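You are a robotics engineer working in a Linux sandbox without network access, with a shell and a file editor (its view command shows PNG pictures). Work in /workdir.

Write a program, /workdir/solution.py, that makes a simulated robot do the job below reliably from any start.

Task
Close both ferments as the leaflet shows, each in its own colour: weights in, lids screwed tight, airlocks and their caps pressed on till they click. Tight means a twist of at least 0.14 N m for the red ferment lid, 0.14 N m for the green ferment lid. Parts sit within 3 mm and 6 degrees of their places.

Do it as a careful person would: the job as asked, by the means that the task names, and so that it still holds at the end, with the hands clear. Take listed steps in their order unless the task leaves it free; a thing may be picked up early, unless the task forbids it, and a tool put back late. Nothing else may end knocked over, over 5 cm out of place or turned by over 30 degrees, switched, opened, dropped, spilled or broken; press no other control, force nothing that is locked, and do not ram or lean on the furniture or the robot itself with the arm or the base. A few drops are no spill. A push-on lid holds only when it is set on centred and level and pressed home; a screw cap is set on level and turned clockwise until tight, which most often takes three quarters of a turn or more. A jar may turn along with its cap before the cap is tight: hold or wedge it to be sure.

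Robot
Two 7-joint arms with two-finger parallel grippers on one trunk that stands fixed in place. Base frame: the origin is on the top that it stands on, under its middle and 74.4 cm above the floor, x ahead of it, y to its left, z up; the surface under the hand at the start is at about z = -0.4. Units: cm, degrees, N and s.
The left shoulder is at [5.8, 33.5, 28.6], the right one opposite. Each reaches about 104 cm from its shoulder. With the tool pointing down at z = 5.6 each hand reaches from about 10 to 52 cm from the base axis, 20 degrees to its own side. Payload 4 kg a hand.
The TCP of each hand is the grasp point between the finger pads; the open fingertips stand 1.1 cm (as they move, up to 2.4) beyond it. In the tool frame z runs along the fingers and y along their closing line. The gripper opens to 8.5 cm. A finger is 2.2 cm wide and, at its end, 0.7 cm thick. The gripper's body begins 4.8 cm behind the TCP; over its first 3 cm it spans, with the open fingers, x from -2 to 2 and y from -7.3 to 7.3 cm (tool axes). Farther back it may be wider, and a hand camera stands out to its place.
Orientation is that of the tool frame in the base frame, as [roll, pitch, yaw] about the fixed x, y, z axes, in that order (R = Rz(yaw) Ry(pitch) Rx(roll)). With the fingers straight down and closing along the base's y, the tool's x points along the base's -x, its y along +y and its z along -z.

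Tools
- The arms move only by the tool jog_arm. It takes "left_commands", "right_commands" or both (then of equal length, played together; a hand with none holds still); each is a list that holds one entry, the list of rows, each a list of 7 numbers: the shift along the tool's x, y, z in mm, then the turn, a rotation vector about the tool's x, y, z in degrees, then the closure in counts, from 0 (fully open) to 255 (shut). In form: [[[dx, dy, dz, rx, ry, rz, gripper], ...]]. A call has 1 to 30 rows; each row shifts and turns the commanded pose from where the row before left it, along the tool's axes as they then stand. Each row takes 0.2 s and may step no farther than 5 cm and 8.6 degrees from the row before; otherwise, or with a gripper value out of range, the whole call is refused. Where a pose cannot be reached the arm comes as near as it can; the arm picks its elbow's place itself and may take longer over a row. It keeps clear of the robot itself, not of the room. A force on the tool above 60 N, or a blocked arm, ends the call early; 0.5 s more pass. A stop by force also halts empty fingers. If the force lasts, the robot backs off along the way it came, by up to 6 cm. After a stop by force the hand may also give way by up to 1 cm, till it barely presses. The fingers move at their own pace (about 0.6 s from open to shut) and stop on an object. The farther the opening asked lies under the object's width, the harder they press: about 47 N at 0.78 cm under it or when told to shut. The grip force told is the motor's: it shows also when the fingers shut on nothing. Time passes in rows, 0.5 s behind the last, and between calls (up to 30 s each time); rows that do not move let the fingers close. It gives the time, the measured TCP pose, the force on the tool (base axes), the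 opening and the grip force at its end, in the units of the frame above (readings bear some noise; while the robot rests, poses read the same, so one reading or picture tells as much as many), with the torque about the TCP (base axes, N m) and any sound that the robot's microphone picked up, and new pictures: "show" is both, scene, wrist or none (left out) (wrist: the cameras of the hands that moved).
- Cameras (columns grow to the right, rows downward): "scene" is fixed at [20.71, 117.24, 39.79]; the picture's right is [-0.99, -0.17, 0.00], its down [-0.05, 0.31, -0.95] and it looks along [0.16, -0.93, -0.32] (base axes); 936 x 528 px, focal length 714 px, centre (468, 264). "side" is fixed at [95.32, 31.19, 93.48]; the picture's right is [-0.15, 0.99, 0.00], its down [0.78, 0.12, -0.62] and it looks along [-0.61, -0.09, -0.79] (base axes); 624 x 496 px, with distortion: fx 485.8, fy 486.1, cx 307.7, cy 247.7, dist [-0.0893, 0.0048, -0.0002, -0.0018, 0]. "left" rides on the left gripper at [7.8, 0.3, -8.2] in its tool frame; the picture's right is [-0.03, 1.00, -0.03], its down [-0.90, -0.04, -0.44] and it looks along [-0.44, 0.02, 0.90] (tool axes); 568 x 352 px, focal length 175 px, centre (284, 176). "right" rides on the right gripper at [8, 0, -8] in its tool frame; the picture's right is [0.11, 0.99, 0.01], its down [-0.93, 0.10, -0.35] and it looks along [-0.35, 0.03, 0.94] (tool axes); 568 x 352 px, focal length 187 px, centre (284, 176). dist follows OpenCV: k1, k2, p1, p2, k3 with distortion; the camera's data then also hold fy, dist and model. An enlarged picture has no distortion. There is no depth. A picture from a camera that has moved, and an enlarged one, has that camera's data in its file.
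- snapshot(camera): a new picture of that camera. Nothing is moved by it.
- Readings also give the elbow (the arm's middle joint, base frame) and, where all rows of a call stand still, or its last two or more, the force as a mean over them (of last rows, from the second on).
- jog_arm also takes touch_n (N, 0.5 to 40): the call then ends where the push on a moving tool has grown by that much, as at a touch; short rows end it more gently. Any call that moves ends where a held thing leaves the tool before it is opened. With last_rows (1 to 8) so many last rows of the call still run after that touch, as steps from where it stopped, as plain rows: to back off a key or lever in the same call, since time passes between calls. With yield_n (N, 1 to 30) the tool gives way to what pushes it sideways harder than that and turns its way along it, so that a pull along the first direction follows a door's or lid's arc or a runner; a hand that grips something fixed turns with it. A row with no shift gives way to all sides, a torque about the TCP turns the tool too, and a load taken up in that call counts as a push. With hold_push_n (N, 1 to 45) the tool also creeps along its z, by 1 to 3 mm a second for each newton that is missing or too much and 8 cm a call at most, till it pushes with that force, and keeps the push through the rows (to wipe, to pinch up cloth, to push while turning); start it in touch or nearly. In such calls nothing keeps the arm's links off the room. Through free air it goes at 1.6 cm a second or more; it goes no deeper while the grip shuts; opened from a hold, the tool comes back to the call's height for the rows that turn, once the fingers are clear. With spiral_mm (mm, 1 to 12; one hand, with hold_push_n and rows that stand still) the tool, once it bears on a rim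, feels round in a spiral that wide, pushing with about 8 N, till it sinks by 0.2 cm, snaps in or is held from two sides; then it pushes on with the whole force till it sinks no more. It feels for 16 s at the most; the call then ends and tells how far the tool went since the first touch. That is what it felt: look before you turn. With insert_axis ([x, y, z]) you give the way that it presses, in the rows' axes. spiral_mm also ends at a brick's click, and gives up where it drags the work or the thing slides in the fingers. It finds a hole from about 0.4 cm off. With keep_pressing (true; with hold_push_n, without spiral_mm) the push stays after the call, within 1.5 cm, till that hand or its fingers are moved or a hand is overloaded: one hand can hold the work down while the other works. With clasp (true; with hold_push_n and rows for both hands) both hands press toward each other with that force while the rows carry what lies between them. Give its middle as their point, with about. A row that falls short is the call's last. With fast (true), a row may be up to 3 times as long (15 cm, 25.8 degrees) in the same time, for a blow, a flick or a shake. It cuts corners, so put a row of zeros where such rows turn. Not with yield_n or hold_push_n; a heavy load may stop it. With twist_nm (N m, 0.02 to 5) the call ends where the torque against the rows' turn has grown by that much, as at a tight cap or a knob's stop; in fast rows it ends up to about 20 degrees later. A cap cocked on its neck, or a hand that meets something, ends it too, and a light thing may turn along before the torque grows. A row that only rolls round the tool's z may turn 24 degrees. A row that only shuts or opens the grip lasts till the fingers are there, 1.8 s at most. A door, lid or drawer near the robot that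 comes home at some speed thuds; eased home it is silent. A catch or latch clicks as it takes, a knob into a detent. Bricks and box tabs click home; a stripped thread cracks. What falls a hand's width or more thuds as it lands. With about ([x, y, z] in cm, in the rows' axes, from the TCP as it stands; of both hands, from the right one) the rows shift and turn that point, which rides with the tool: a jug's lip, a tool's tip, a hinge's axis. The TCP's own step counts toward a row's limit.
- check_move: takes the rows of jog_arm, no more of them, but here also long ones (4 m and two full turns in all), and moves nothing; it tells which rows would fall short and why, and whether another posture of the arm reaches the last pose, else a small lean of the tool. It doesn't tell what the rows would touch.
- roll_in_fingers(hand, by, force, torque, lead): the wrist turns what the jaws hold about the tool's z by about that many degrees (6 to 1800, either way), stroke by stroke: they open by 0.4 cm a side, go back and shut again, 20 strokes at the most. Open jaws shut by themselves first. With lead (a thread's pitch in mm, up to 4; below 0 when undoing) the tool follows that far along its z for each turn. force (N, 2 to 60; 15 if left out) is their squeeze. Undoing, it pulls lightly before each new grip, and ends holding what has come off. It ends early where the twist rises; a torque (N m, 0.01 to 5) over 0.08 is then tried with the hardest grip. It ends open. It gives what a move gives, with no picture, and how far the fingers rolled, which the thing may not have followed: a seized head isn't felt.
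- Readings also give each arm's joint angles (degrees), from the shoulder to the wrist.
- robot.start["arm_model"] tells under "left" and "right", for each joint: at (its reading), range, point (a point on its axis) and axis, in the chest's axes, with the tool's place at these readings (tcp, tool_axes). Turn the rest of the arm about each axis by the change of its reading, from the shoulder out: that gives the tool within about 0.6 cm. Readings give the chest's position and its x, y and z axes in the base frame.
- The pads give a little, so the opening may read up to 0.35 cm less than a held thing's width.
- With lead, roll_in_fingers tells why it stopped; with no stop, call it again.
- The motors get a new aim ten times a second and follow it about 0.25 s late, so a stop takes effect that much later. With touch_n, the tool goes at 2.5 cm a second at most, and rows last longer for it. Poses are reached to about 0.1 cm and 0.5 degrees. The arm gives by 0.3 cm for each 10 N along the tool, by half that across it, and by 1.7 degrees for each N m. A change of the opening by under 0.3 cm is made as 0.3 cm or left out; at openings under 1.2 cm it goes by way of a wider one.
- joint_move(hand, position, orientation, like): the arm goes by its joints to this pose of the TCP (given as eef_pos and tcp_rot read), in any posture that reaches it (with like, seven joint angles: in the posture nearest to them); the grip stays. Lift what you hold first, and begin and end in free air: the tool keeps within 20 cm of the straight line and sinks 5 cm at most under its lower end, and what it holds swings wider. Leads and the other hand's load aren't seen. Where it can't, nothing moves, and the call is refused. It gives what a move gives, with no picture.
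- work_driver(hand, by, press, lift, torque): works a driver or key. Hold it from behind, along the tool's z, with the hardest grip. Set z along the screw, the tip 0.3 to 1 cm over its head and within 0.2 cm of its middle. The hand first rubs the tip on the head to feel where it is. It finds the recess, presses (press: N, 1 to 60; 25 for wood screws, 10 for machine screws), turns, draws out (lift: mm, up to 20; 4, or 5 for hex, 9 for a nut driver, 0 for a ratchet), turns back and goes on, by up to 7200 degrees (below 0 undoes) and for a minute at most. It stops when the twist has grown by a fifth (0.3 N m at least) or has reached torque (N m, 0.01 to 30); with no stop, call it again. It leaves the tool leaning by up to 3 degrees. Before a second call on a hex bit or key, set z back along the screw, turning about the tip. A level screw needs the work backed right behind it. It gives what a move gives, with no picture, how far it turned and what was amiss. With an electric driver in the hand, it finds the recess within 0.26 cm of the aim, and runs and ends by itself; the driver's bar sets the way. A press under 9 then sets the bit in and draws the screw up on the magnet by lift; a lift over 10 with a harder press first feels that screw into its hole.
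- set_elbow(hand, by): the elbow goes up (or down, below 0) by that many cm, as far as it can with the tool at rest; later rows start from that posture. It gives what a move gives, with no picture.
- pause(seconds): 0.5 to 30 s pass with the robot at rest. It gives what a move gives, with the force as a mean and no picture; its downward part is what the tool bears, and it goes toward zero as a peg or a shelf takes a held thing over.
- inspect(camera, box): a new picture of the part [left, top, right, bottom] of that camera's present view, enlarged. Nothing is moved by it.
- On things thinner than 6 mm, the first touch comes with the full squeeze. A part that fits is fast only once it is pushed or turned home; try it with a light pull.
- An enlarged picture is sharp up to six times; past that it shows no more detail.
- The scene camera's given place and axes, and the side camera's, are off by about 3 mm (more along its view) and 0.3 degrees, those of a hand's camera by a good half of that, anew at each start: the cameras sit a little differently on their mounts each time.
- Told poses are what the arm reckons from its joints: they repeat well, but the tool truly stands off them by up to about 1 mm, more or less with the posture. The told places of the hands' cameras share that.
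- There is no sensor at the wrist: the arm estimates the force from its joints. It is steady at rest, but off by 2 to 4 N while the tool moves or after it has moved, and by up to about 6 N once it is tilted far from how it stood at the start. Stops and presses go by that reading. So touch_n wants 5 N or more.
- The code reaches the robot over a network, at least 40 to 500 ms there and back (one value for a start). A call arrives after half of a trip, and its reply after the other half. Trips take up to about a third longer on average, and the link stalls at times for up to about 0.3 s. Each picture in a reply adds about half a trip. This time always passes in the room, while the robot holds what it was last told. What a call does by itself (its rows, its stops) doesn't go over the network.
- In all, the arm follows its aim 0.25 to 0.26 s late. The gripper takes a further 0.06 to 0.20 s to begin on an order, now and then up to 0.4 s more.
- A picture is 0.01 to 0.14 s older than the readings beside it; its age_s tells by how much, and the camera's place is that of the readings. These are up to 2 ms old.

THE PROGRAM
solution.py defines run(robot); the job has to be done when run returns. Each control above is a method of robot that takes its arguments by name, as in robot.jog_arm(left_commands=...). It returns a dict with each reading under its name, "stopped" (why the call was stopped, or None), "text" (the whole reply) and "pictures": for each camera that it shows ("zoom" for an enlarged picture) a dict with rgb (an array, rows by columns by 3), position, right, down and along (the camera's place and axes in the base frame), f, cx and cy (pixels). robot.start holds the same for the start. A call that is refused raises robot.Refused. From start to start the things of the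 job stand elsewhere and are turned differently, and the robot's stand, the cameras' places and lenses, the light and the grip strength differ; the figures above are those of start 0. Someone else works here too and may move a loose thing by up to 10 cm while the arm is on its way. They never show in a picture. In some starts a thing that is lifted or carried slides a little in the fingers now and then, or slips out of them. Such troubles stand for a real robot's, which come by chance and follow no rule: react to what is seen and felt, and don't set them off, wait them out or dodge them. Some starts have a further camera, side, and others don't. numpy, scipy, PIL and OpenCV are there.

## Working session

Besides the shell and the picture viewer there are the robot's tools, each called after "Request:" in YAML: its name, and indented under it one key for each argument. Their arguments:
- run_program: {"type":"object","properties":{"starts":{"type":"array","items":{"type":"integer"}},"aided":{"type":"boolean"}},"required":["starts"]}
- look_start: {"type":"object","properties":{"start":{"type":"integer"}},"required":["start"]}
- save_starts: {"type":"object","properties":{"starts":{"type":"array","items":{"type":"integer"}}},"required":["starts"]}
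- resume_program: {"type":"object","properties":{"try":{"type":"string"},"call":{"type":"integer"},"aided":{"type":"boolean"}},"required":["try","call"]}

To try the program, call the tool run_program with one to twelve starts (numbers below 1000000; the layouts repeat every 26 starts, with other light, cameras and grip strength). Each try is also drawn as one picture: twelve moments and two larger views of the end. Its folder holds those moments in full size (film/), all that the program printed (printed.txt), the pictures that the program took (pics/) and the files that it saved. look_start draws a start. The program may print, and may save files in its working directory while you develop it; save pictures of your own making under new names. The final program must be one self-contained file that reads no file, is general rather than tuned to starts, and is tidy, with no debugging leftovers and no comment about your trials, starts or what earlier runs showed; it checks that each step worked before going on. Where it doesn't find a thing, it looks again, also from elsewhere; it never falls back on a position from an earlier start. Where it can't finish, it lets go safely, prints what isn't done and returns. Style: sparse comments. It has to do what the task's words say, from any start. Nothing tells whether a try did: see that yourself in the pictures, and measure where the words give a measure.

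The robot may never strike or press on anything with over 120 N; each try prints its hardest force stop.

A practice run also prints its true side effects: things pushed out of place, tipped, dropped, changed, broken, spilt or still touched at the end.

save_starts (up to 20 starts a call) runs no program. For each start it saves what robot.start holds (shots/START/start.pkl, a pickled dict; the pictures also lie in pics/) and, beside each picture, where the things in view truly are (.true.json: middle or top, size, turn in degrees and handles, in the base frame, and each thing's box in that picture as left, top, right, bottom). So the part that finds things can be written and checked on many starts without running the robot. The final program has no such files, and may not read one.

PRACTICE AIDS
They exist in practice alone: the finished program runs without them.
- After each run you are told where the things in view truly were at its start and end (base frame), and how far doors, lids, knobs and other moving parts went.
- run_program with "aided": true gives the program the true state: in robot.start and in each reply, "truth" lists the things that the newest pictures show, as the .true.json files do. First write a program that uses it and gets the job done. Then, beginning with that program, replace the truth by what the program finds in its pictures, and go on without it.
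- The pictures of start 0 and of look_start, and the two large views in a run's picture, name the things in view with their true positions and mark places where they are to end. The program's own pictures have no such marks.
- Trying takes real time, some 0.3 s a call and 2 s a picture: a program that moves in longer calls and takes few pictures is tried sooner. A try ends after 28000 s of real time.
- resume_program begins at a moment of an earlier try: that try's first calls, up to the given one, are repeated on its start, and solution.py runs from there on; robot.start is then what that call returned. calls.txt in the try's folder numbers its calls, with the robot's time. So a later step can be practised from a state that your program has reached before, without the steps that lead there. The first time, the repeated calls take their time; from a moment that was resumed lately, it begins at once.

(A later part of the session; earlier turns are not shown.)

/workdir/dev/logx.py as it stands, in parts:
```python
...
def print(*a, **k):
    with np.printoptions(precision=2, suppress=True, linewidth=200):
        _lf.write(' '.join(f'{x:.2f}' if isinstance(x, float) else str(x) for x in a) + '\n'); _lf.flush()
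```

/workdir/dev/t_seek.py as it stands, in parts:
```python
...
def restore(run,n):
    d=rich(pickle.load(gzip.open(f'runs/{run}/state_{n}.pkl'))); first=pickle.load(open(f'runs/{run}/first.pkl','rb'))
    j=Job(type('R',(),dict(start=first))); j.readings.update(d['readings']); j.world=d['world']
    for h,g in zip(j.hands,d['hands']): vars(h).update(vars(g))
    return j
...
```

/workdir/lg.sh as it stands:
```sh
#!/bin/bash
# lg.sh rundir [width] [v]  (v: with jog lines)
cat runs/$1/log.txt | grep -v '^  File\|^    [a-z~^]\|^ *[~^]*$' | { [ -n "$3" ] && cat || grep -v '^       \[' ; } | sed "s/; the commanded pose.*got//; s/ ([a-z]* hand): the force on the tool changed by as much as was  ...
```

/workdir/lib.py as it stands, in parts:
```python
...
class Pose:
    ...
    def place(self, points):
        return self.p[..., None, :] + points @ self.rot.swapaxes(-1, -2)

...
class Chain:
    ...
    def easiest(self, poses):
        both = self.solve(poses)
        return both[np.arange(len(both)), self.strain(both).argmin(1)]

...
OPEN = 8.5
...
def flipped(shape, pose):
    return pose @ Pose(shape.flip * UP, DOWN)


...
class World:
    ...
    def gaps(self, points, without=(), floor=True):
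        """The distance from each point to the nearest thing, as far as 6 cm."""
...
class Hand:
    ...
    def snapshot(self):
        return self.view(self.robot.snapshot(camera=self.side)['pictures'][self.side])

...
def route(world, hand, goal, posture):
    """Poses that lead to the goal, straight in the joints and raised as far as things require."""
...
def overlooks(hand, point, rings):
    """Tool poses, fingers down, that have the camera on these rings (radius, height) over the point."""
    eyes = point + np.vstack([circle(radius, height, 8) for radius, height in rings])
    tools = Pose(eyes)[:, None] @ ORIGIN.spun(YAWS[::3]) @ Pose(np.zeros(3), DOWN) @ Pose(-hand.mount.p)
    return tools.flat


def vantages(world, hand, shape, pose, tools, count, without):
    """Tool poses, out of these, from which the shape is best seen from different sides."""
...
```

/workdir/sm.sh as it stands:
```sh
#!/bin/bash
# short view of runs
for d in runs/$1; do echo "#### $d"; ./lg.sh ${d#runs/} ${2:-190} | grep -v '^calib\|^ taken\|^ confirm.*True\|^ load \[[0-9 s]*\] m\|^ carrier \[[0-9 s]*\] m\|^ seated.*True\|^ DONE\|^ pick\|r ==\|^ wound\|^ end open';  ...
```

View /workdir/tmp/m.png

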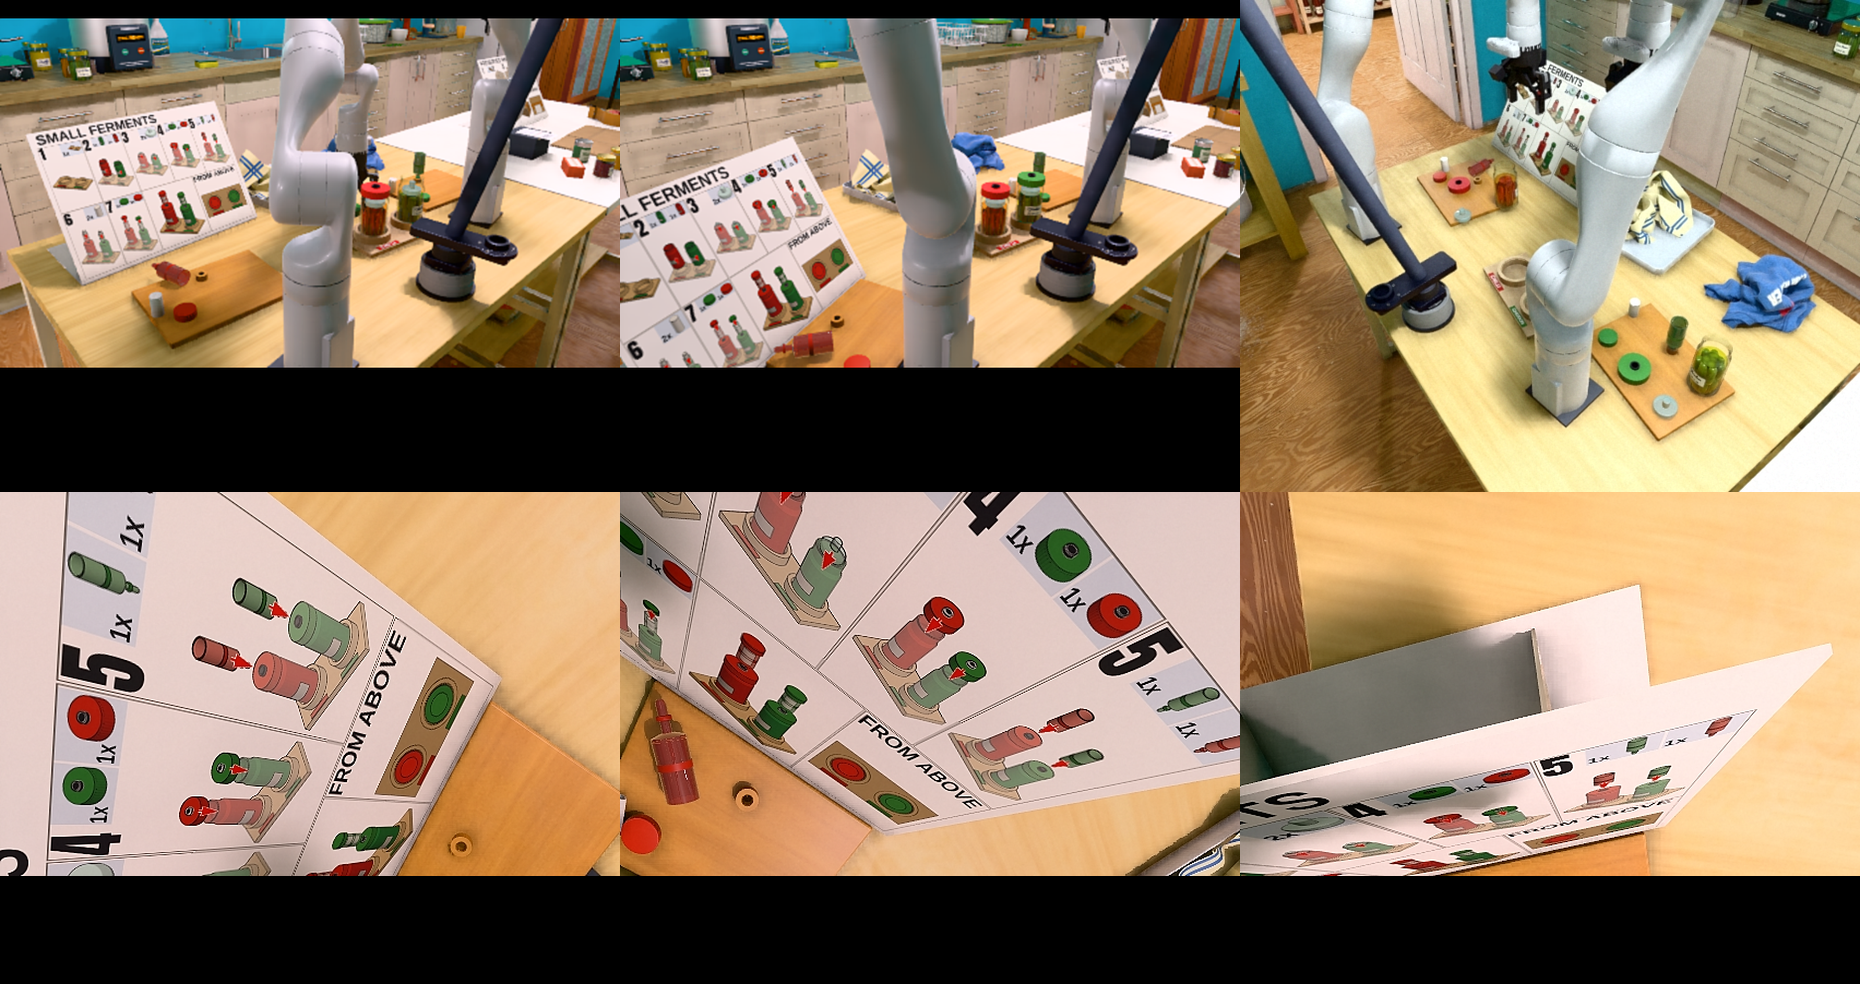

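Request:
run_program:
  starts: [22,23,24]
  aided: true

```text
start 22: the program ran to its end; ended at 1289 s after 708 calls; force stops 0; side effects: none; picture: runs/026_start22/film.png
truly, at the start (base frame, cm): ferment stand middle [17.8, -11.1, 1.0], turned -107.0 degrees; chilli jar middle [35.7, 15.5, 6.3], turned 52.0 degrees; pickle weight middle [23.9, 19.0, 1.9], turned -173.0 degrees; airlock bell middle [33.9, 40.2, 2.4], turned 155.0 degrees; gherkin jar middle [24.5, -50.7, 6.3], turned -111.0 degrees; pickle weight middle [15.6, -48.6, 1.9], turned -105.0 degrees; airlock bell middle [28.9, -31.2, 2.4], turned 74.0 degrees; red ferment lid middle [31.3, 30.2, 1.5], turned -34.0 degrees; red airlock middle [41.5, 32.3, 2.1], turned -82.0 degrees; red airlock cap middle [30.0, 37.5, 1.2], turned -103.0 degrees; green ferment lid middle [17.9, -39.9, 1.5], turned -105.0 degrees; green airlock middle [26.8, -42.4, 4.8], turned -105.0 degrees; green airlock cap middle [20.1, -31.7, 1.2], turned -91.0 degrees; ferment leaflet middle [60.1, 21.1, 12.6], turned -97.0 degrees; chilli board middle [31.8, 29.2, 0.5], turned -104.0 degrees; butter muslin middle [56.2, -12.7, 2.5], its own corners [[43.2, -10.3, 3.2], [52.2, -20.3, -0.3], [57.2, -24.2, 1.3], [56.1, -12.1, 5.9]], 28% lying open
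truly, at the end (base frame, cm): ferment stand middle [17.8, -11.1, 1.0], turned -107.0 degrees; chilli jar middle [19.6, -5.8, 6.6], turned 56.0 degrees; pickle weight middle [19.7, -5.8, 10.0], turned 145.0 degrees; airlock bell middle [19.6, -5.7, 16.9], turned 76.0 degrees; gherkin jar middle [16.7, -16.5, 6.6], turned -51.0 degrees; pickle weight middle [16.5, -16.4, 10.0], turned 59.0 degrees; airlock bell middle [16.7, -16.4, 16.9], turned 75.0 degrees; red ferment lid middle [19.6, -5.8, 12.0], turned -121.0 degrees; red airlock middle [19.6, -5.8, 16.1], turned -31.0 degrees; red airlock cap middle [19.6, -5.8, 20.1], turned 179.0 degrees; green ferment lid middle [16.7, -16.5, 12.0], turned 57.0 degrees; green airlock middle [16.7, -16.5, 16.1], turned -61.0 degrees; green airlock cap middle [16.7, -16.5, 20.1], turned -47.0 degrees; address label middle [8.4, -92.3, 6.8], turned -99.0 degrees; label feeder middle [11.0, -92.7, 3.1], turned -99.0 degrees

start 23: the program ran to its end; ended at 724 s after 434 calls; force stops 0; side effects: none; picture: runs/026_start23/film.png
truly, at the start (base frame, cm): ferment stand middle [18.6, 17.7, 0.8], turned -71.0 degrees; chilli jar middle [19.8, 52.1, 6.1], turned 6.0 degrees; pickle weight middle [8.4, 52.6, 1.8], turned -167.0 degrees; airlock bell middle [12.5, 58.6, 2.3], turned 33.0 degrees; gherkin jar middle [37.4, -14.5, 6.1], turned -83.0 degrees; pickle weight middle [28.5, -16.9, 1.8], turned -77.0 degrees; airlock bell middle [40.8, -4.6, 1.1], turned 128.0 degrees; red ferment lid middle [10.4, 65.9, 1.4], turned 170.0 degrees; red airlock middle [20.1, 65.9, 2.0], turned -17.0 degrees; red airlock cap middle [15.9, 74.7, 1.0], turned -21.0 degrees; green ferment lid middle [26.4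, -8.2, 1.4], turned -77.0 degrees; green airlock middle [35.4, -6.1, 4.6], turned -77.0 degrees; green airlock cap middle [23.3, 0.3, 1.0], turned 62.0 degrees; gherkin board middle [30.9, -7.6, 0.4], turned -77.0 degrees; chilli board middle [13.2, 62.0, 0.4], turned -74.0 degrees; blue t-shirt middle [60.2, 3.4, 2.5], its own corners (two of the hem, then the upper outer ends) [[54.9, -1.8, -0.7], [57.1, 5.6, 0.6], [67.8, 5.4, -0.7], [52.0, 4.5, -0.7]], the middle of its top edge [64.2, 12.4, -0.6], 20% lying open
truly, at the end (base frame, cm): ferment stand middle [18.7, 17.7, 0.8], turned -71.0 degrees; chilli jar middle [17.3, 23.1, 6.4], turned -80.0 degrees; pickle weight middle [8.4, 52.6, 1.8], turned -167.0 degrees; airlock bell middle [12.5, 58.6, 2.3], turned 33.0 degrees; gherkin jar middle [20.8, 12.6, 6.4], turned -97.0 degrees; pickle weight middle [20.9, 12.5, 9.9], turned -80.0 degrees; airlock bell middle [20.7, 12.7, 16.8], turned 113.0 degrees; red ferment lid middle [10.4, 65.9, 1.4], turned 170.0 degrees; red airlock middle [20.1, 65.5, 2.0], turned -94.0 degrees; red airlock cap middle [15.9, 74.7, 1.0], turned -21.0 degrees; green ferment lid middle [20.8, 12.6, 11.9], turned 147.0 degrees; green airlock middle [20.8, 12.6, 15.9], turned -42.0 degrees; green airlock cap middle [20.8, 12.6, 20.0], turned 99.0 degrees; little honey jar middle [18.0, -70.3, 2.6], turned -69.0 degrees; mint tea caddy middle [28.1, -67.4, 2.7], turned -87.0 degrees; ferment leaflet middle [39.6, 70.5, 12.4], turned -77.0 degrees

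start 24: the program ran to its end; ended at 1248 s after 723 calls; force stops 0; side effects: none; picture: runs/026_start24/film.png
truly, at the start (base frame, cm): ferment stand middle [22.3, -6.8, 1.2], turned -88.0 degrees; chilli jar middle [33.2, 13.8, 2.5], turned -171.0 degrees; pickle weight middle [20.8, 23.2, 2.2], turned 55.0 degrees; airlock bell middle [33.0, 34.9, 0.6], turned -76.0 degrees; gherkin jar middle [37.5, -43.5, 6.5], turned -89.0 degrees; pickle weight middle [28.4, -44.9, 2.2], turned -83.0 degrees; airlock bell middle [42.6, -27.9, 0.6], turned -86.0 degrees; red ferment lid middle [27.2, 43.6, 1.8], turned -147.0 degrees; red airlock middle [12.8, 21.9, 1.3], turned 118.0 degrees; red airlock cap middle [16.4, 44.3, 1.4], turned 53.0 degrees; green ferment lid middle [27.2, -36.0, 1.8], turned -83.0 degrees; green airlock middle [36.3, -34.8, 5.0], turned -83.0 degrees; green airlock cap middle [27.0, -26.7, 1.4], turned -20.0 degrees; blue t-shirt middle [66.3, -29.5, 2.7], its own corners (two of the hem, then the upper outer ends) [[73.4, -25.4, -0.3], [68.1, -26.2, -0.3], [58.3, -24.2, -0.3], [73.2, -35.3, -0.3]], the middle of its top edge [58.9, -31.4, -0.1], 20% lying open; enamel tray middle [54.5, 0.6, 0.8], turned -73.0 degrees; butter muslin middle [55.5, 4.3, 2.8], its own corners [[42.2, 2.9, 3.5], [53.6, -4.2, 0.0], [59.5, -6.4, 1.7], [55.1, 4.9, 6.1]], 28% lying open
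truly, at the end (base frame, cm): ferment stand middle [22.3, -6.8, 1.2], turned -88.0 degrees; chilli jar middle [22.5, -1.0, 6.8], turned -3.0 degrees; pickle weight middle [22.6, -1.0, 10.3], turned 14.0 degrees; airlock bell middle [22.6, -1.1, 17.2], turned 53.0 degrees; gherkin jar middle [22.7, -12.4, 6.8], turned -33.0 degrees; pickle weight middle [22.6, -12.3, 10.3], turned -71.0 degrees; airlock bell middle [22.5, -12.3, 17.2], turned 0.0 degrees; red ferment lid middle [22.5, -1.0, 12.3], turned 21.0 degrees; red airlock middle [22.5, -1.0, 16.4], turned 92.0 degrees; red airlock cap middle [22.5, -1.0, 20.4], turned -20.0 degrees; green ferment lid middle [22.7, -12.4, 12.3], turned -116.0 degrees; green airlock middle [22.7, -12.4, 16.4], turned -82.0 degrees; green airlock cap middle [22.7, -12.4, 20.4], turned -43.0 degrees; little jam jar middle [11.5, -85.9, 3.0], turned -75.0 degrees; address label middle [34.9, -87.9, 7.1], turned -83.0 degrees; fruit leather box middle [20.9, -87.5, 1.8], turned -35.0 degrees
```

```bash
cd /workdir && ./sm.sh '026*' 220; ./lg.sh 026_start22 230 | awk '/== red airlock/,/== green airlock/'; grep -n "pick" runs/026_start24/log.txt | cut -c1-200
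```

```text
#### runs/026_start22
[83 104s] survey table -0.81 stand [ 17.77 -10.99 -0.81] 2
Setback: the red weight has moved.
 seek ('at [32.4 20.49 1.86] tilt 1.5 err [ 0.1 -0.01 -0.04] true tilt 0', 0.82) [([32.3, 20.5, 1.9], 0), ([15.6, -48.6, 1.9], 0)]
 HUNT [172 299s] red weight at [32.4 20.49 1.86] tilt 1.5 err [ 0.1 -0.01 -0.04] true tilt 0
 tight [335 597s] [0.32 0.07] turned 450.00
 tight [421 771s] [0.08 0.13] turned 450.00
 tight [450 824s] [0.41 0.13] turned 450.00
Both ferments are closed.
[708 1289s] END 2222.92
#### runs/026_start23
[85 87s] survey table -0.86 stand [18.52 17.63 -0.86] 2
 red bell at [12.53 58.34 2.84] tilt 0.1 err [ 0.03 -0.26 0.54] true tilt 0
Setback: no way to take the red weight.
 seek ('at [ 8.46 52.55 1.64] tilt 1.8 err [ 0.06 -0.05 -0.16] true tilt 0', 0.79) [([8.4, 52.6, 1.8], 0), ([28.5, -16.9, 1.8], 0)]
 HUNT [172 277s] red weight at [ 8.46 52.55 1.64] tilt 1.8 err [ 0.06 -0.05 -0.16] true tilt 0
Setback: no way to take the red weight.
 seek ('at [ 8.45 52.56 1.69] tilt 0.6 err [ 0.05 -0.04 -0.11] true tilt 0', 0.79) [([8.4, 52.6, 1.8], 0), ([28.5, -16.9, 1.8], 0)]
 HUNT [183 306s] red weight at [ 8.45 52.56 1.69] tilt 0.6 err [ 0.05 -0.04 -0.11] true tilt 0
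Setback: no way to take the red weight.
 seek ('at [ 8.46 52.55 1.67] tilt 0.4 err [ 0.06 -0.05 -0.13] true tilt 0', 0.8) [([8.4, 52.6, 1.8], 0), ([28.5, -16.9, 1.8], 0)]
 HUNT [194 334s] red weight at [ 8.46 52.55 1.67] tilt 0.4 err [ 0.06 -0.05 -0.13] true tilt 0
Setback: no way to take the red weight.
 seek ('at [ 8.45 52.55 1.68] tilt 1.3 err [ 0.05 -0.05 -0.12] true tilt 0', 0.78) [([8.4, 52.6, 1.8], 0), ([28.5, -16.9, 1.8], 0)]
 HUNT [205 362s] red weight at [ 8.45 52.55 1.68] tilt 1.3 err [ 0.05 -0.05 -0.12] true tilt 0
Setback: no way to take the red weight.
 seek ('at [ 8.46 52.56 1.7 ] tilt 0.9 err [ 0.06 -0.04 -0.1 ] true tilt 0', 0.79) [([8.4, 52.6, 1.8], 0), ([28.5, -16.9, 1.8], 0)]
 HUNT [216 390s] red weight at [ 8.46 52.56 1.7 ] tilt 0.9 err [ 0.06 -0.04 -0.1 ] true tilt 0
Setback: no way to take the red weight.
 seek ('at [ 8.44 52.56 1.72] tilt 1.3 err [ 0.04 -0.04 -0.08] true tilt 0', 0.79) [([8.4, 52.6, 1.8], 0), ([28.5, -16.9, 1.8], 0)]
 HUNT [227 417s] red weight at [ 8.44 52.56 1.72] tilt 1.3 err [ 0.04 -0.04 -0.08] true tilt 0
Setback: no way to take the red weight.
 seek ('at [ 8.45 52.55 1.67] tilt 1.5 err [ 0.05 -0.05 -0.13] true tilt 0', 0.79) [([8.4, 52.6, 1.8], 0), ([28.5, -16.9, 1.8], 0)]
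 HUNT [238 445s] red weight at [ 8.45 52.55 1.67] tilt 1.5 err [ 0.05 -0.05 -0.13] true tilt 0
Setback: no way to take the red weight.
 tight [336 597s] [0.32 0.01] turned 450.00
Not done: red weight, red ferment's lid, red ferment's airlock, red ferment's bell, red ferment's cap.
[434 724s] END 1191.39
#### runs/026_start24
[83 88s] survey table -0.37 stand [22.25 -6.6 -0.37] 2
 SWING [84 123s] [26.52 16.76 45.06] [30.29 27.2 14.14] [67.91 54.93 0. 49.18 0. 75.89 22.07] [ 72.7 38.4 4.2 24.7 5.5 117.6 0.8]
 ends [88 129s] at [33.33 13.92 2.43] tilt 90.0 err [ 0.13 0.12 -0.07] true tilt 90 [0.51, 0.34]
 SWING [110 170s] [29.93 -8.73 22.91] [22.84 -0.87 12.75] [ 43.95 54.62 0. 79.79 -21.56 95.98 -18.95] [ 52.1 50.2 36.5 75.8 154. -117.7 -175. ]
REFUSED joint_move it found no way there; nothing moved
 SWING [112 171s] [29.93 -8.74 23.17] [22.84 -0.87 12.75] [ 43.95 54.62 0. 79.79 -21.56 95.98 -18.95] [ 52.1 49.9 36.6 75.7 154.1 -117.9 -175. ]
REFUSED joint_move it found no way there; nothing moved
 SWING [114 172s] [29.94 -8.86 23.46] [22.84 -0.87 12.75] [ 43.95 54.62 0. 79.79 -21.56 95.98 -18.95] [ 52. 49.4 36.6 75.9 154.1 -117.9 -174.7]
REFUSED joint_move it found no way there; nothing moved
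 carrier [115 172s] EXC m 0.49 0.41 moved [0. 0. 0.] 
Setback: out of reach for the right hand.
 SWING [117 180s] [29.81 -8.88 23.75] [ 35.07 -15.45 10.46] [ 5.52 51.92 0. 93.45 -28.22 83.69 -19.4 ] [ 52.2 48.6 36.8 76.5 154.2 -117.5 -174.6]
REFUSED joint_move it found no way there; nothing moved
 SWING [119 181s] [29.77 -8.88 24.14] [ 35.07 -15.45 10.46] [ 5.52 51.92 0. 93.45 -28.22 83.69 -19.4 ] [ 51.3 47.8 35.2 76.5 154.6 -117.4 -175.3]
REFUSED joint_move it found no way there; nothing moved
 SWING [121 182s] [29.77 -8.76 24.52] [ 35.07 -15.45 10.46] [ 5.52 51.92 0. 93.45 -28.22 83.69 -19.4 ] [ 51.5 47. 35.3 76.6 154.4 -117.3 -175.2]
REFUSED joint_move it found no way there; nothing moved
 seek ('at [31.5 -8.45 5.86] tilt 21.4 err [ 0.1 -0.05 -0.04] true tilt 21', 0.64) [([31.4, -8.4, 5.9], 21)]
 HUNT [142 229s] red jar at [31.5 -8.45 5.86] tilt 21.4 err [ 0.1 -0.05 -0.04] true tilt 21
 tight [388 646s] [0.29 0.02] turned 449.00
 tight [477 808s] [0.33 0. ] turned 449.00
 ends [541 943s] at [33.12 35.03 0.81] tilt 90.3 err [0.12 0.13 0.21] true tilt 90 [0.75, 0.84]
 ends [598 1044s] at [ 42.62 -27.7 0.68] tilt 88.0 err [0.02 0.2 0.08] true tilt 89 [0.87, 0.69]
Both ferments are closed.
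[723 1248s] END 2083.86
[84 123s] r 16  [26.52 16.76 45.06] F [-1.4  0.1 -1. ] Mz 0.11 w 8.52 0.00 j7 0 ['right hand out of reach, approached as far as the arm can: row 13 (row 13: joint 6 at its end (1 is at the shoulder); short by 1.3 cm and 4.0 degrees)']
[110 170s] r 16  [29.93 -8.73 22.91] F [-1.8 -0.1 -4.2] Mz -0.11 w 5.96 43.40 j7 -175 ['right hand out of reach, approached as far as the arm can: row 3 (row 3: joint 6, 7 at its end (1 is at the shoulder); short by 2.1 cm and 0.0 degrees)']
[112 171s] r 16  [29.93 -8.74 23.17] F [-1.8 -0.9 -5. ] Mz -0.16 w 5.96 43.20 j7 -175 ['right hand out of reach, approached as far as the arm can: row 1 (row 1: joint 6, 7 at its end (1 is at the shoulder); short by 3.4 cm and 0.0 degrees)']
[114 172s] r 16  [29.94 -8.86 23.46] F [-0.3 -0.6 -4.6] Mz -0.15 w 5.96 43.60 j7 -174 ['right hand out of reach, approached as far as the arm can: row 1 (row 1: joint 6, 7 at its end (1 is at the shoulder); short by 3.0 cm and 1.0 degrees)']
: out of reach for the right hand.
[450 824s] 1451r == red airlock
 confirm [460 854s] True [0.68, 0.47] m 0.43 0.66 0.68 at [41.56 32.32 2.1 ] tilt 89.4 err [0.06 0.02 0. ] true tilt 89 
 pick [461 856s] right cost 1.22 lean 75.00 tooltilt 14.38 open 5.40 [ 66. 64. -12. 36. 24. 75. -72.]
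 taken m 0.68
 carrier [474 876s] m 0.85 0.85 moved [-0.38 -0.14 0.01] at [19.57 -5.82 12.01] tilt 0.0 err [-0.03 -0.02 0.01] true tilt 0
 load [476 879s] m 0.55 0.55 0.56 moved [-0.02 0. 0. ] 0.08 at [19.52 -5.77 19.83] tilt 0.2 err [ 0.02 0.03 -0.07] true tilt 1
 DONE [484 894s] true foot on carrier [0. 0. 0.85] tilt 0 yaw -31.00 -121.00
[484 894s] 1574r == green airlock
11:   pick [97 147s] right cost 1.69 lean 54.00 tooltilt 38.54 open 8.20  [ 47.  34.   3. 130.  54. -28.   2.]
45:   pick [149 246s] left cost 0.33 lean 0.00 tooltilt 21.00 open 8.20  [ 41.  44.  -6.  72. -12.  78. -42.]
58:   pick [184 302s] right cost 0.35 lean 0.00 tooltilt 0.00 open 8.20  [-29.  14. -12. 118.   4.  49.  -0.]
71:   pick [219 367s] left cost 3.74 lean 20.00 tooltilt 20.00 open 3.58 STAGE [ 26.  21.  -7. 127.   1.  52.  -4.]
81:   pick [238 394s] left cost 0.25 lean 0.00 tooltilt 0.00 open 3.58  [ 26.  21.  -9. 124.   6.  36.   6.]
94:   pick [273 450s] right cost 0.97 lean 0.00 tooltilt 0.00 open 3.58  [-30.  11.  -2. 135.   1.  34.  27.]
107:   pick [309 517s] left cost 4.31 lean 20.00 tooltilt 20.00 open 8.30 STAGE [-26.  28.   4. 117.  -2.  55.   1.]
117:   pick [328 546s] left cost 0.44 lean 0.00 tooltilt 0.00 open 8.30  [ 19.  24. -18. 125.  14.  33.  -3.]
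149:   pick [398 681s] right cost 5.36 lean 30.00 tooltilt 30.00 open 8.30 STAGE [-48.  28.   0. 130. -27.  49. -19.]
159:   pick [418 715s] right cost 0.42 lean 0.00 tooltilt 0.00 open 8.30  [ 34.  23.   3. 124.  -2.  33.  -0.]
190:   pick [483 834s] right cost 9.33 lean 90.00 tooltilt 15.27 open 5.40  [ 39.  70. -88. 103.  80.  71.  67.]
203:   pick [512 884s] right cost 0.27 lean 0.00 tooltilt 0.00 open 5.40  [ -6.  12.  -2. 124.   1.  45.  48.]
219:   pick [546 951s] left cost 2.49 lean 75.00 tooltilt 16.38 open 4.30  [ -6.  30.   3. 114.  -4.  53.  -3.]
240:   pick [603 1052s] right cost 2.26 lean 75.00 tooltilt 15.29 open 4.30  [ 19.  39.  19.  95. -12.  63.  11.]
253:   pick [636 1118s] left cost 4.65 lean 20.00 tooltilt 20.00 open 6.02 STAGE [-54.  21. -10. 131.   5.  48.  -4.]
263:   pick [654 1145s] left cost 0.33 lean 0.00 tooltilt 0.00 open 6.02  [ 28.  22.  -6. 125.   4.  33.   7.]
276:   pick [679 1180s] left cost 0.81 lean 0.00 tooltilt 0.00 open 6.02  [ 66.  54. -11.  56.  10.  70. -31.]
```

```bash
cd /workdir && cat > solution.py <<'E'
def run(robot):
    print(robot.start['text'])
    robot.snapshot(camera='scene'); robot.snapshot(camera='side')
E
cat py; ls dev tmp | head -150 | tr '\n' ' '
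```

```text
#!/bin/bash
cd /workdir; rm -f tmp/a.png; python3 -c "
import glob
open('lib.py','w').write('\n\n\n'.join(open(f).read().strip('\n') for f in sorted(glob.glob('src/*.py')))+'\n')"
PYTHONPATH=$PYTHONPATH:/workdir exec python3 "$@"
dev: base0.py base1.py cfg.py debug.py drop.py ds.py e1.py e2.py e3.py e4.py e5.py e6.py e7.py e8.py flip.py lint.py logx.py meas.py probe.py rec.py rect.py rect2.py replay.py sm.py survey0.py survey1.py sv.py t_conf.py t_held.py t_seek.py tq.py vis0.py wt.py  tmp: b.png c.py c1.txt c2.txt cal.py e.py j.py l6.sh log.txt m.png m1.png o1 o1.txt o2 o2.txt r.txt rows0.pkl rows1.pkl rows10.pkl rows11.pkl rows12.pkl rows13.pkl rows14.pkl rows15.pkl rows17.pkl rows18.pkl rows19.pkl rows2.pkl rows3.pkl rows33.pkl rows37.pkl rows4.pkl rows5.pkl rows6.pkl rows7.pkl rows8.pkl rows9.pkl sc0.png sc1.png t.py t1.py t1r.py t1v.py t2.py t3.py t4.py t5.py t6.py t7.py t8.py t9.py top.txt 
```

Request:
resume_program:
  try: "025_start22"
  call: 401

```text
start 22: the program ran to its end; ended at 737 s after 2 calls; force stops 0; side effects: ferments leaflet is still touched; picture: runs/027_start22/film.png
truly, at the start (base frame, cm): ferment stand middle [17.8, -11.1, 1.0], turned -107.0 degrees; chilli jar middle [35.7, 15.5, 6.3], turned 52.0 degrees; pickle weight middle [23.9, 19.0, 1.9], turned -173.0 degrees; airlock bell middle [33.9, 40.2, 2.4], turned 155.0 degrees; gherkin jar middle [24.5, -50.7, 6.3], turned -111.0 degrees; pickle weight middle [15.6, -48.6, 1.9], turned -105.0 degrees; airlock bell middle [28.9, -31.2, 2.4], turned 74.0 degrees; red ferment lid middle [31.3, 30.2, 1.5], turned -34.0 degrees; red airlock middle [41.5, 32.3, 2.1], turned -82.0 degrees; red airlock cap middle [30.0, 37.5, 1.2], turned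 -103.0 degrees; green ferment lid middle [17.9, -39.9, 1.5], turned -105.0 degrees; green airlock middle [26.8, -42.4, 4.8], turned -105.0 degrees; green airlock cap middle [20.1, -31.7, 1.2], turned -91.0 degrees; ferment leaflet middle [60.1, 21.1, 12.6], turned -97.0 degrees; chilli board middle [31.8, 29.2, 0.5], turned -104.0 degrees; butter muslin middle [56.2, -12.7, 2.5], its own corners [[43.2, -10.3, 3.2], [52.2, -20.3, -0.3], [57.2, -24.2, 1.3], [56.1, -12.1, 5.9]], 28% lying open
truly, at the end (base frame, cm): ferment stand middle [17.9, -11.1, 1.0], turned -106.0 degrees; chilli jar middle [19.6, -5.8, 6.6], turned 52.0 degrees; pickle weight middle [19.6, -5.8, 10.0], turned -173.0 degrees; airlock bell middle [27.2, 42.6, 2.4], turned 171.0 degrees; gherkin jar middle [16.7, -16.5, 6.6], turned -128.0 degrees; pickle weight middle [16.6, -16.4, 10.0], turned -18.0 degrees; airlock bell middle [28.9, -31.2, 2.4], turned 74.0 degrees; red ferment lid middle [19.6, -5.8, 12.0], turned -127.0 degrees; red airlock middle [31.4, 42.6, 2.1], turned -50.0 degrees; red airlock cap middle [24.3, 39.0, 1.2], turned -88.0 degrees; green ferment lid middle [16.7, -16.5, 12.0], turned 44.0 degrees; green airlock middle [26.8, -42.4, 4.8], turned -105.0 degrees; green airlock cap middle [20.1, -31.7, 1.2], turned -91.0 degrees; ferment leaflet middle [46.6, 35.9, 12.6], turned -88.0 degrees; butter muslin middle [56.2, -12.7, 2.5], its own corners [[43.2, -10.3, 3.2], [52.2, -20.3, -0.3], [57.2, -24.2, 1.3], [56.1, -12.1, 5.9]], 28% lying open; chilli board middle [28.1, 31.4, 0.5], turned -88.0 degrees
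clock: 735.6
left_eef_pos: [17.9, 71.9, 40.0]
left_tcp_rot: [-179.7, -0.1, 72.9]
left_contact_force: [1.1, -0.3, 0.5]
left_moment: [-0.02, 0.16, 0.02]
left_gripper_width: 4.03
left_gripper_force: 0.0
left_joint angles: [-68.5, 12.6, 5.9, 75.1, -1.0, 92.4, 1.3]
left_elbow: [8.92, 41.8, 69.61]
right_eef_pos: [54.67, 18.53, 21.89]
right_tcp_rot: [178.9, -12.5, -6.6]
right_contact_force: [9.1, -8.0, 36.7]
right_moment: [-0.15, 0.79, -0.27]
right_gripper_width: 8.64
right_gripper_force: 6.7
right_joint angles: [52.1, 59.4, 3.6, 26.8, 7.9, 88.0, -57.0]
right_elbow: [28.7, -4.7, 49.99]
right joints allow a turn about the tool's z of: [120.0, -240.0]
chest position: [-0.02, -0.01, 28.58]
chest axes: [[1.0, 0.0, 0.0006], [0.0, 1.0, 0.0003], [-0.0006, -0.0003, 1.0]]
```

Request:
resume_program:
  try: "025_start22"
  call: 402

```text
start 22: the program ran to its end; ended at 738 s after 2 calls; force stops 1, the hardest at 74 N; side effects: none; picture: runs/028_start22/film.png
truly, at the start (base frame, cm): ferment stand middle [17.8, -11.1, 1.0], turned -107.0 degrees; chilli jar middle [35.7, 15.5, 6.3], turned 52.0 degrees; pickle weight middle [23.9, 19.0, 1.9], turned -173.0 degrees; airlock bell middle [33.9, 40.2, 2.4], turned 155.0 degrees; gherkin jar middle [24.5, -50.7, 6.3], turned -111.0 degrees; pickle weight middle [15.6, -48.6, 1.9], turned -105.0 degrees; airlock bell middle [28.9, -31.2, 2.4], turned 74.0 degrees; red ferment lid middle [31.3, 30.2, 1.5], turned -34.0 degrees; red airlock middle [41.5, 32.3, 2.1], turned -82.0 degrees; red airlock cap middle [30.0, 37.5, 1.2], turned -103.0 degrees; green ferment lid middle [17.9, -39.9, 1.5], turned -105.0 degrees; green airlock middle [26.8, -42.4, 4.8], turned -105.0 degrees; green airlock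 cap middle [20.1, -31.7, 1.2], turned -91.0 degrees; ferment leaflet middle [60.1, 21.1, 12.6], turned -97.0 degrees; chilli board middle [31.8, 29.2, 0.5], turned -104.0 degrees; butter muslin middle [56.2, -12.7, 2.5], its own corners [[43.2, -10.3, 3.2], [52.2, -20.3, -0.3], [57.2, -24.2, 1.3], [56.1, -12.1, 5.9]], 28% lying open
truly, at the end (base frame, cm): ferment stand middle [17.9, -11.1, 1.0], turned -106.0 degrees; chilli jar middle [19.6, -5.8, 6.6], turned 52.0 degrees; pickle weight middle [19.6, -5.8, 10.0], turned -173.0 degrees; airlock bell middle [14.5, 44.0, 1.5], turned 113.0 degrees; gherkin jar middle [16.7, -16.5, 6.6], turned -128.0 degrees; pickle weight middle [16.6, -16.4, 10.0], turned -18.0 degrees; airlock bell middle [28.9, -31.2, 2.4], turned 74.0 degrees; red ferment lid middle [19.6, -5.8, 12.0], turned -127.0 degrees; red airlock middle [23.1, 43.1, 2.1], turned 140.0 degrees; red airlock cap middle [14.4, 40.8, 1.2], turned -80.0 degrees; green ferment lid middle [16.7, -16.5, 12.0], turned 44.0 degrees; green airlock middle [26.8, -42.4, 4.8], turned -105.0 degrees; green airlock cap middle [20.1, -31.7, 1.2], turned -91.0 degrees; ferment leaflet middle [37.2, 42.2, 12.6], turned -80.0 degrees; chilli board middle [19.7, 33.9, 0.5], turned -80.0 degrees; butter muslin middle [56.2, -12.7, 2.5], its own corners [[43.2, -10.3, 3.2], [52.2, -20.3, -0.3], [57.2, -24.2, 1.3], [56.1, -12.1, 5.9]], 28% lying open
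clock: 737.1
left_eef_pos: [17.9, 71.91, 39.97]
left_tcp_rot: [-179.7, 0.0, 72.9]
left_contact_force: [0.5, -0.3, 0.5]
left_moment: [-0.07, 0.13, -0.01]
left_gripper_width: 4.03
left_gripper_force: 0.0
left_joint angles: [-68.5, 12.6, 5.9, 75.1, -1.0, 92.4, 1.4]
left_elbow: [8.92, 41.8, 69.61]
right_eef_pos: [49.13, 25.05, 21.9]
right_tcp_rot: [-179.4, -13.0, -3.1]
right_contact_force: [-0.3, 1.4, 3.3]
right_moment: [-0.08, -0.16, -0.2]
right_gripper_width: 8.45
right_gripper_force: 0.2
right_joint angles: [58.6, 62.2, 3.6, 20.5, 7.8, 90.2, -59.6]
right_elbow: [25.9, -1.5, 48.09]
chest position: [-0.02, 0.0, 28.58]
chest axes: [[1.0, 0.0001, 0.0001], [-0.0001, 1.0, 0.0], [-0.0001, 0.0, 1.0]]
stops so far: 1, the hardest at 74 N
stopped (right hand): the force on the tool passed its limit at 74 N (the readings are from after the stop); the commanded pose is now the measured one
```

```bash
cd /workdir && cat dev/sv.py; cat ed.py; cat e; ls -d runs/*/ | tr '\n' ' '; du -sh runs; df -h . | tail -1
```

```text
import sys; sys.path.insert(0,'dev')
from t_seek import *
def extract(run):
    R=readrec('runs/'+run); st=sorted(glob.glob(f'runs/{run}/state_*.pkl'))
    if not st: return
    j=restore(run,int(st[0].split('_')[-1][:-4])); H={h.side:h for h in j.hands}; vs=[]; T={}; k=0
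    for n,(name,kw,r) in enumerate(R):
        j.readings.update(r)
        for t in r.get('truth',[]): T[t['name'],round(t['centre'][1]/8) if t['name'] in('pickle weight','airlock bell') else 0]=t
        if n>3 and all(R[i][0]=='inspect' for i in range(n-3,n+1)) and (n+1==len(R) or R[n+1][0]!='inspect'):
            h=H[kw['camera']]; vs.append(dict(tiles=[R[i][2]['pictures']['zoom'] for i in range(n-3,n+1)],pose=(h.pose.p,h.pose.rot),corr=(h.correction.p,h.correction.rot)))
            if len(vs)==6: pickle.dump((vs,list(T.values())),open(f'data/sv_{run}_{k}.pkl','wb')); k+=1; vs=[]; T={}
def load3(fn):
    d,T=pickle.load(open(fn,'rb')); vs=[]
    for v in d:
        w=View(stitch([dec(t) for t in v['tiles']]),Pose(*v['corr']))
        for b in tool_blocks(OPEN)[:9]: w.hide(Pose(*v['pose']).place(b))
        vs.append(w)
    return vs,T
def world(): return World([np.array([5.8,y,28.6]) for y in(33.5,-33.5)])
if __name__=='__main__':
    for d in glob.glob('runs/'+sys.argv[1]): extract(d[5:])
def allsets(k=0,n=1):
    L=[(f'a{s}',load,s) for s in ALL]+[(f'b{s}',load2,s) for s in NEW]+[(fn[8:-6],load3,fn) for fn in sorted(glob.glob('data/sv_*_0.pkl'))]
    for name,f,s in L[k::n]: yield name,*f(s)[:2]
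def rep(f, a, b, n=1):
    s = open(f).read(); assert s.count(a) == n, (f, s.count(a), a); open(f, 'w').write(s.replace(a, b))
def block(f, start, end, new):
    s = open(f).read(); assert s.count(start) == 1, (f, s.count(start), start); i = s.index(start); j = s.index(end, i + 1) if end else len(s)
    open(f, 'w').write(s[:i] + new + s[j:])
HEAD, CHAIN, SHAPES, VIEW, FIT, WORLD, HAND, PLAN, JOB = (f'src/{n}.py' for n in '00_head 10_chain 15_shapes 20_view 25_fit 30_world 40_hand 50_plan 60_job'.split())
DBG = 'dev/debug.py'
#!/bin/bash
cd /workdir; PYTHONPATH=. python3 tmp/e.py && ./py dev/lint.py
runs/002_start0/ runs/004_start7/ runs/005_start16/ runs/005_start17/ runs/005_start6/ runs/005_start9/ runs/006_start16/ runs/007_start16/ runs/008_start1/ runs/008_start3/ runs/008_start8/ runs/009_start0/ runs/009_start11/ runs/009_start12/ runs/009_start13/ runs/009_start17/ runs/009_start19/ runs/009_start2/ runs/009_start4/ runs/009_start5/ runs/009_start6/ runs/009_start7/ runs/009_start9/ runs/010_start10/ runs/010_start14/ runs/010_start15/ runs/010_start18/ runs/010_start33/ runs/010_start37/ runs/011_start0/ runs/011_start10/ runs/012_start10/ runs/013_start10/ runs/013_start13/ runs/014_start10/ runs/015_start10/ runs/016_start10/ runs/017_start0/ runs/017_start16/ runs/017_start17/ runs/018_start1/ runs/018_start16/ runs/018_start17/ runs/019_start19/ runs/019_start3/ runs/019_start8/ runs/020_start2/ runs/020_start4/ runs/020_start5/ runs/020_start7/ runs/020_start8/ runs/020_start9/ runs/021_start8/ runs/022_start11/ runs/022_start12/ runs/022_start13/ runs/022_start14/ runs/022_start15/ runs/022_start6/ runs/022_start9/ runs/023_start0/ runs/023_start10/ runs/023_start11/ runs/023_start18/ runs/023_start19/ runs/023_start3/ runs/023_start53/ runs/023_start60/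 runs/024_start3/ runs/025_start20/ runs/025_start21/ runs/025_start22/ runs/025_start23/ runs/025_start24/ runs/025_start25/ runs/026_start22/ runs/026_start23/ runs/026_start24/ runs/027_start22/ runs/028_start22/ 6.3G	runs
/dev/vda        252G  8.5G   73G  11% /
```

```bash
cd /workdir && head -30 dev/t_seek.py; grep -n "def restore" -A12 dev/*.py | head -40; grep -n "def readrec" -A10 dev/*.py | head -14
cat > tmp/t.py <<'E'
import sys; sys.path.insert(0,'dev')
from t_seek import *
import lib
ims=[]
for run,n in (('026_start22',450),('026_start23',None),('026_start24',None)):
    n=n or int(sorted(glob.glob(f'runs/{run}/state_*.pkl'))[0].split('_')[-1][:-4])
    j=restore(run,n); w=j.world
    top=((w.clutter<0.1)*np.arange(60)).max(2)*0.7-3
    ims.append(cv2.resize(cv2.applyColorMap(np.uint8(np.clip(top*8,0,255)),cv2.COLORMAP_JET)[::-1,::-1],None,fx=3,fy=3,interpolation=0))
cv2.imwrite('tmp/a.png',np.vstack(ims))
j=restore('026_start22',450); w=j.world; part=w.parts['red','airlock']; hand=j.hands[1]
j.readings.update({'right_eef_pos':[18,-72,40],'right_tcp_rot':[180,0,-72.4],'right_joint angles':[-68.5,12.6,0,75,0,92,0],'left_eef_pos':[17.9,71.9,40],'left_tcp_rot':[180,0,72.9],'left_joint angles':[-68.5,12.6,5.9,75,-1,92,1]})
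print(hand.posture, j.hands[0].posture)
j.readings['right_joint angles']=hand.posture
hand.opening=OPEN
shape=part.shape
for way in [part.pose, flipped(shape, part.pose)]:
    tools = overlooks(hand, part.middle - (11 + shape.height / 2) * way.axis, [(2, 16), (5, 20)])
    t=vantages(w,hand,shape,way,tools,1,[None,part])[0]
    q=hand.chain.easiest(t)[0]
    print(t.p,q,w.gaps(t.place(hand.cloud)).min())
    path=route(w,hand,t,q)
    print(np.c_[path.p,w.gaps(path.place(hand.cloud)).min(1)].round(1)[-18:])
E
./py tmp/t.py
```

```text
import sys; sys.path.insert(0,'dev')
from ds import *
import lib,glob,gzip
cv2.setNumThreads(1)
def rich(o):
    if isinstance(o,(list,tuple)): return type(o)(map(rich,o))
    if isinstance(o,np.ndarray) and o.dtype==np.float16: return np.float32(o)
    if isinstance(o,dict):
        d={k:rich(v) for k,v in o.items()}
        if '__cls' not in d: return d
        r=object.__new__(getattr(lib,d.pop('__cls'))); vars(r).update({'bumps': [], **d} if 'false_places' in d else d); return r
    return o
def world_of(r):
    fs=sorted(glob.glob(f"runs/{r['run']}/state_*.pkl"),key=lambda f:abs(int(f.split('_')[-1][:-4])-r['n']))
    if fs: return rich(pickle.load(gzip.open(fs[0]))['world'])
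    return pickle.load(open(f"data/world{r['run'].split('start')[1]}.pkl",'rb'))
def truth_of(r,p,pose):
    nm=[k for k,v in KN.items() if v==(p.kind,p.colour)][0]
    return min(r['truth'][nm],key=lambda t:norm(pose.at(p.shape.height/2)-t['centre']))
def restore(run,n):
    d=rich(pickle.load(gzip.open(f'runs/{run}/state_{n}.pkl'))); first=pickle.load(open(f'runs/{run}/first.pkl','rb'))
    j=Job(type('R',(),dict(start=first))); j.readings.update(d['readings']); j.world=d['world']
    for h,g in zip(j.hands,d['hands']): vars(h).update(vars(g))
    return j
if __name__=='__main__':
  for r in fits(sys.argv[1],'seek-'+(sys.argv[2] if len(sys.argv)>2 else '')):
    w=world_of(r); p=w.parts[r['part'].split()[0],r['shape']]; p.tries=1; p.false_places=[]; c=r['prior'].at(p.shape.height/2); t0=time.time()
    f=w.seek(p,r['views'],c[:2,None]+[-17,17]); f=f.pose and f; t=truth_of(r,p,r['prior'])
    print(r['run'],r['n'],r['shape'],f and (f.pose.at(p.shape.height/2)-t['centre'],round(angle(f.pose.axis,UP)),round(float(f.match),2)),t['tilt'],f'{time.time()-t0:.0f}s',flush=True)
dev/t_seek.py:20:def restore(run,n):
dev/t_seek.py-21-    d=rich(pickle.load(gzip.open(f'runs/{run}/state_{n}.pkl'))); first=pickle.load(open(f'runs/{run}/first.pkl','rb'))
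dev/t_seek.py-22-    j=Job(type('R',(),dict(start=first))); j.readings.update(d['readings']); j.world=d['world']
dev/t_seek.py-23-    for h,g in zip(j.hands,d['hands']): vars(h).update(vars(g))
dev/t_seek.py-24-    return j
dev/t_seek.py-25-if __name__=='__main__':
dev/t_seek.py-26-  for r in fits(sys.argv[1],'seek-'+(sys.argv[2] if len(sys.argv)>2 else '')):
dev/t_seek.py-27-    w=world_of(r); p=w.parts[r['part'].split()[0],r['shape']]; p.tries=1; p.false_places=[]; c=r['prior'].at(p.shape.height/2); t0=time.time()
dev/t_seek.py-28-    f=w.seek(p,r['views'],c[:2,None]+[-17,17]); f=f.pose and f; t=truth_of(r,p,r['prior'])
dev/t_seek.py-29-    print(r['run'],r['n'],r['shape'],f and (f.pose.at(p.shape.height/2)-t['centre'],round(angle(f.pose.axis,UP)),round(float(f.match),2)),t['tilt'],f'{time.time()-t0:.0f}s',flush=True)
dev/ds.py:29:def readrec(d):
dev/ds.py-30-    f=open(d+'/rec.pkl','rb'); R=[]
dev/ds.py-31-    while True:
dev/ds.py-32-        try: R.append(pickle.load(f))
dev/ds.py-33-        except Exception: return R
dev/ds.py-34-NEW=[10,14,15,33,37,18]
dev/ds.py-35-def load2(s):
dev/ds.py-36-    d=f'/workdir/runs/010_start{s}'; R=readrec(d); I=pickle.load(open(d+'/idx.pkl','rb')); vs=[]; tris=[]; T={}
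dev/ds.py-37-    pic=lambda n:dec(next(iter(R[n][2]['pictures'].values())))
dev/ds.py-38-    for r in R:
dev/ds.py-39-        for t in r[2].get('truth',[]): T[t['name'],round(t['centre'][1]/8) if t['name'] in('pickle weight','airlock bell') else 0]=t
[-73.08  12.91   0.    74.62  -0.    92.46   0.71] [-73.15  12.72  -0.    74.86   0.    92.41   0.24]
[50.92 33.38  9.88] [ 55.82  81.31   0.     0.     0.01  98.68 -55.8 ] 0.781246542930603
[[ 70.7 -30.4  26.4   6. ]
 [ 71.2 -26.6  25.4   6. ]
 [ 71.5 -22.7  24.4   6. ]
 [ 71.4 -18.8  23.5   6. ]
 [ 71.1 -15.   22.5   6. ]
 [ 70.6 -11.1  21.4   6. ]
 [ 69.8  -7.3  20.4   4.3]
 [ 68.8  -3.6  19.4   1.8]
 [ 67.5   0.   18.4   0.9]
 [ 66.    3.6  17.3   0. ]
 [ 64.2   7.   16.3   0. ]
 [ 62.3  10.4  15.2   0. ]
 [ 60.2  13.6  14.1   0. ]
 [ 57.8  16.6  13.1   0. ]
 [ 55.3  19.5  12.    0. ]
 [ 52.6  22.3  10.9   0. ]
 [ 49.7  24.8   9.8   1.1]
 [ 46.7  27.2   8.7   3.1]]
[30.27 26.85 14.38] [67.81 54.24  0.   50.19 -0.   75.56 22.21] 6.0
[[ 60.8 -16.5  33.1   6. ]
 [ 60.1 -12.6  32.6   6. ]
 [ 59.2  -8.8  32.2   6. ]
 [ 58.   -5.   31.7   6. ]
 [ 56.6  -1.4  31.2   5.7]
 [ 54.8   2.2  30.7   4.9]
 [ 52.9   5.6  30.3   6. ]
 [ 50.7   8.8  29.8   6. ]
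 [ 48.3  12.   29.3   6. ]
 [ 45.8  14.9  28.8   6. ]
 [ 43.   17.7  28.3   6. ]
 [ 40.   20.3  27.8   6. ]
 [ 36.9  22.7  27.2   6. ]
 [ 33.7  24.9  26.7   6. ]
 [ 30.3  26.9  26.2   6. ]
 [ 30.4  27.2  22.3   6. ]
 [ 30.4  27.3  18.3   6. ]
 [ 30.2  26.9  14.4   6. ]]
```

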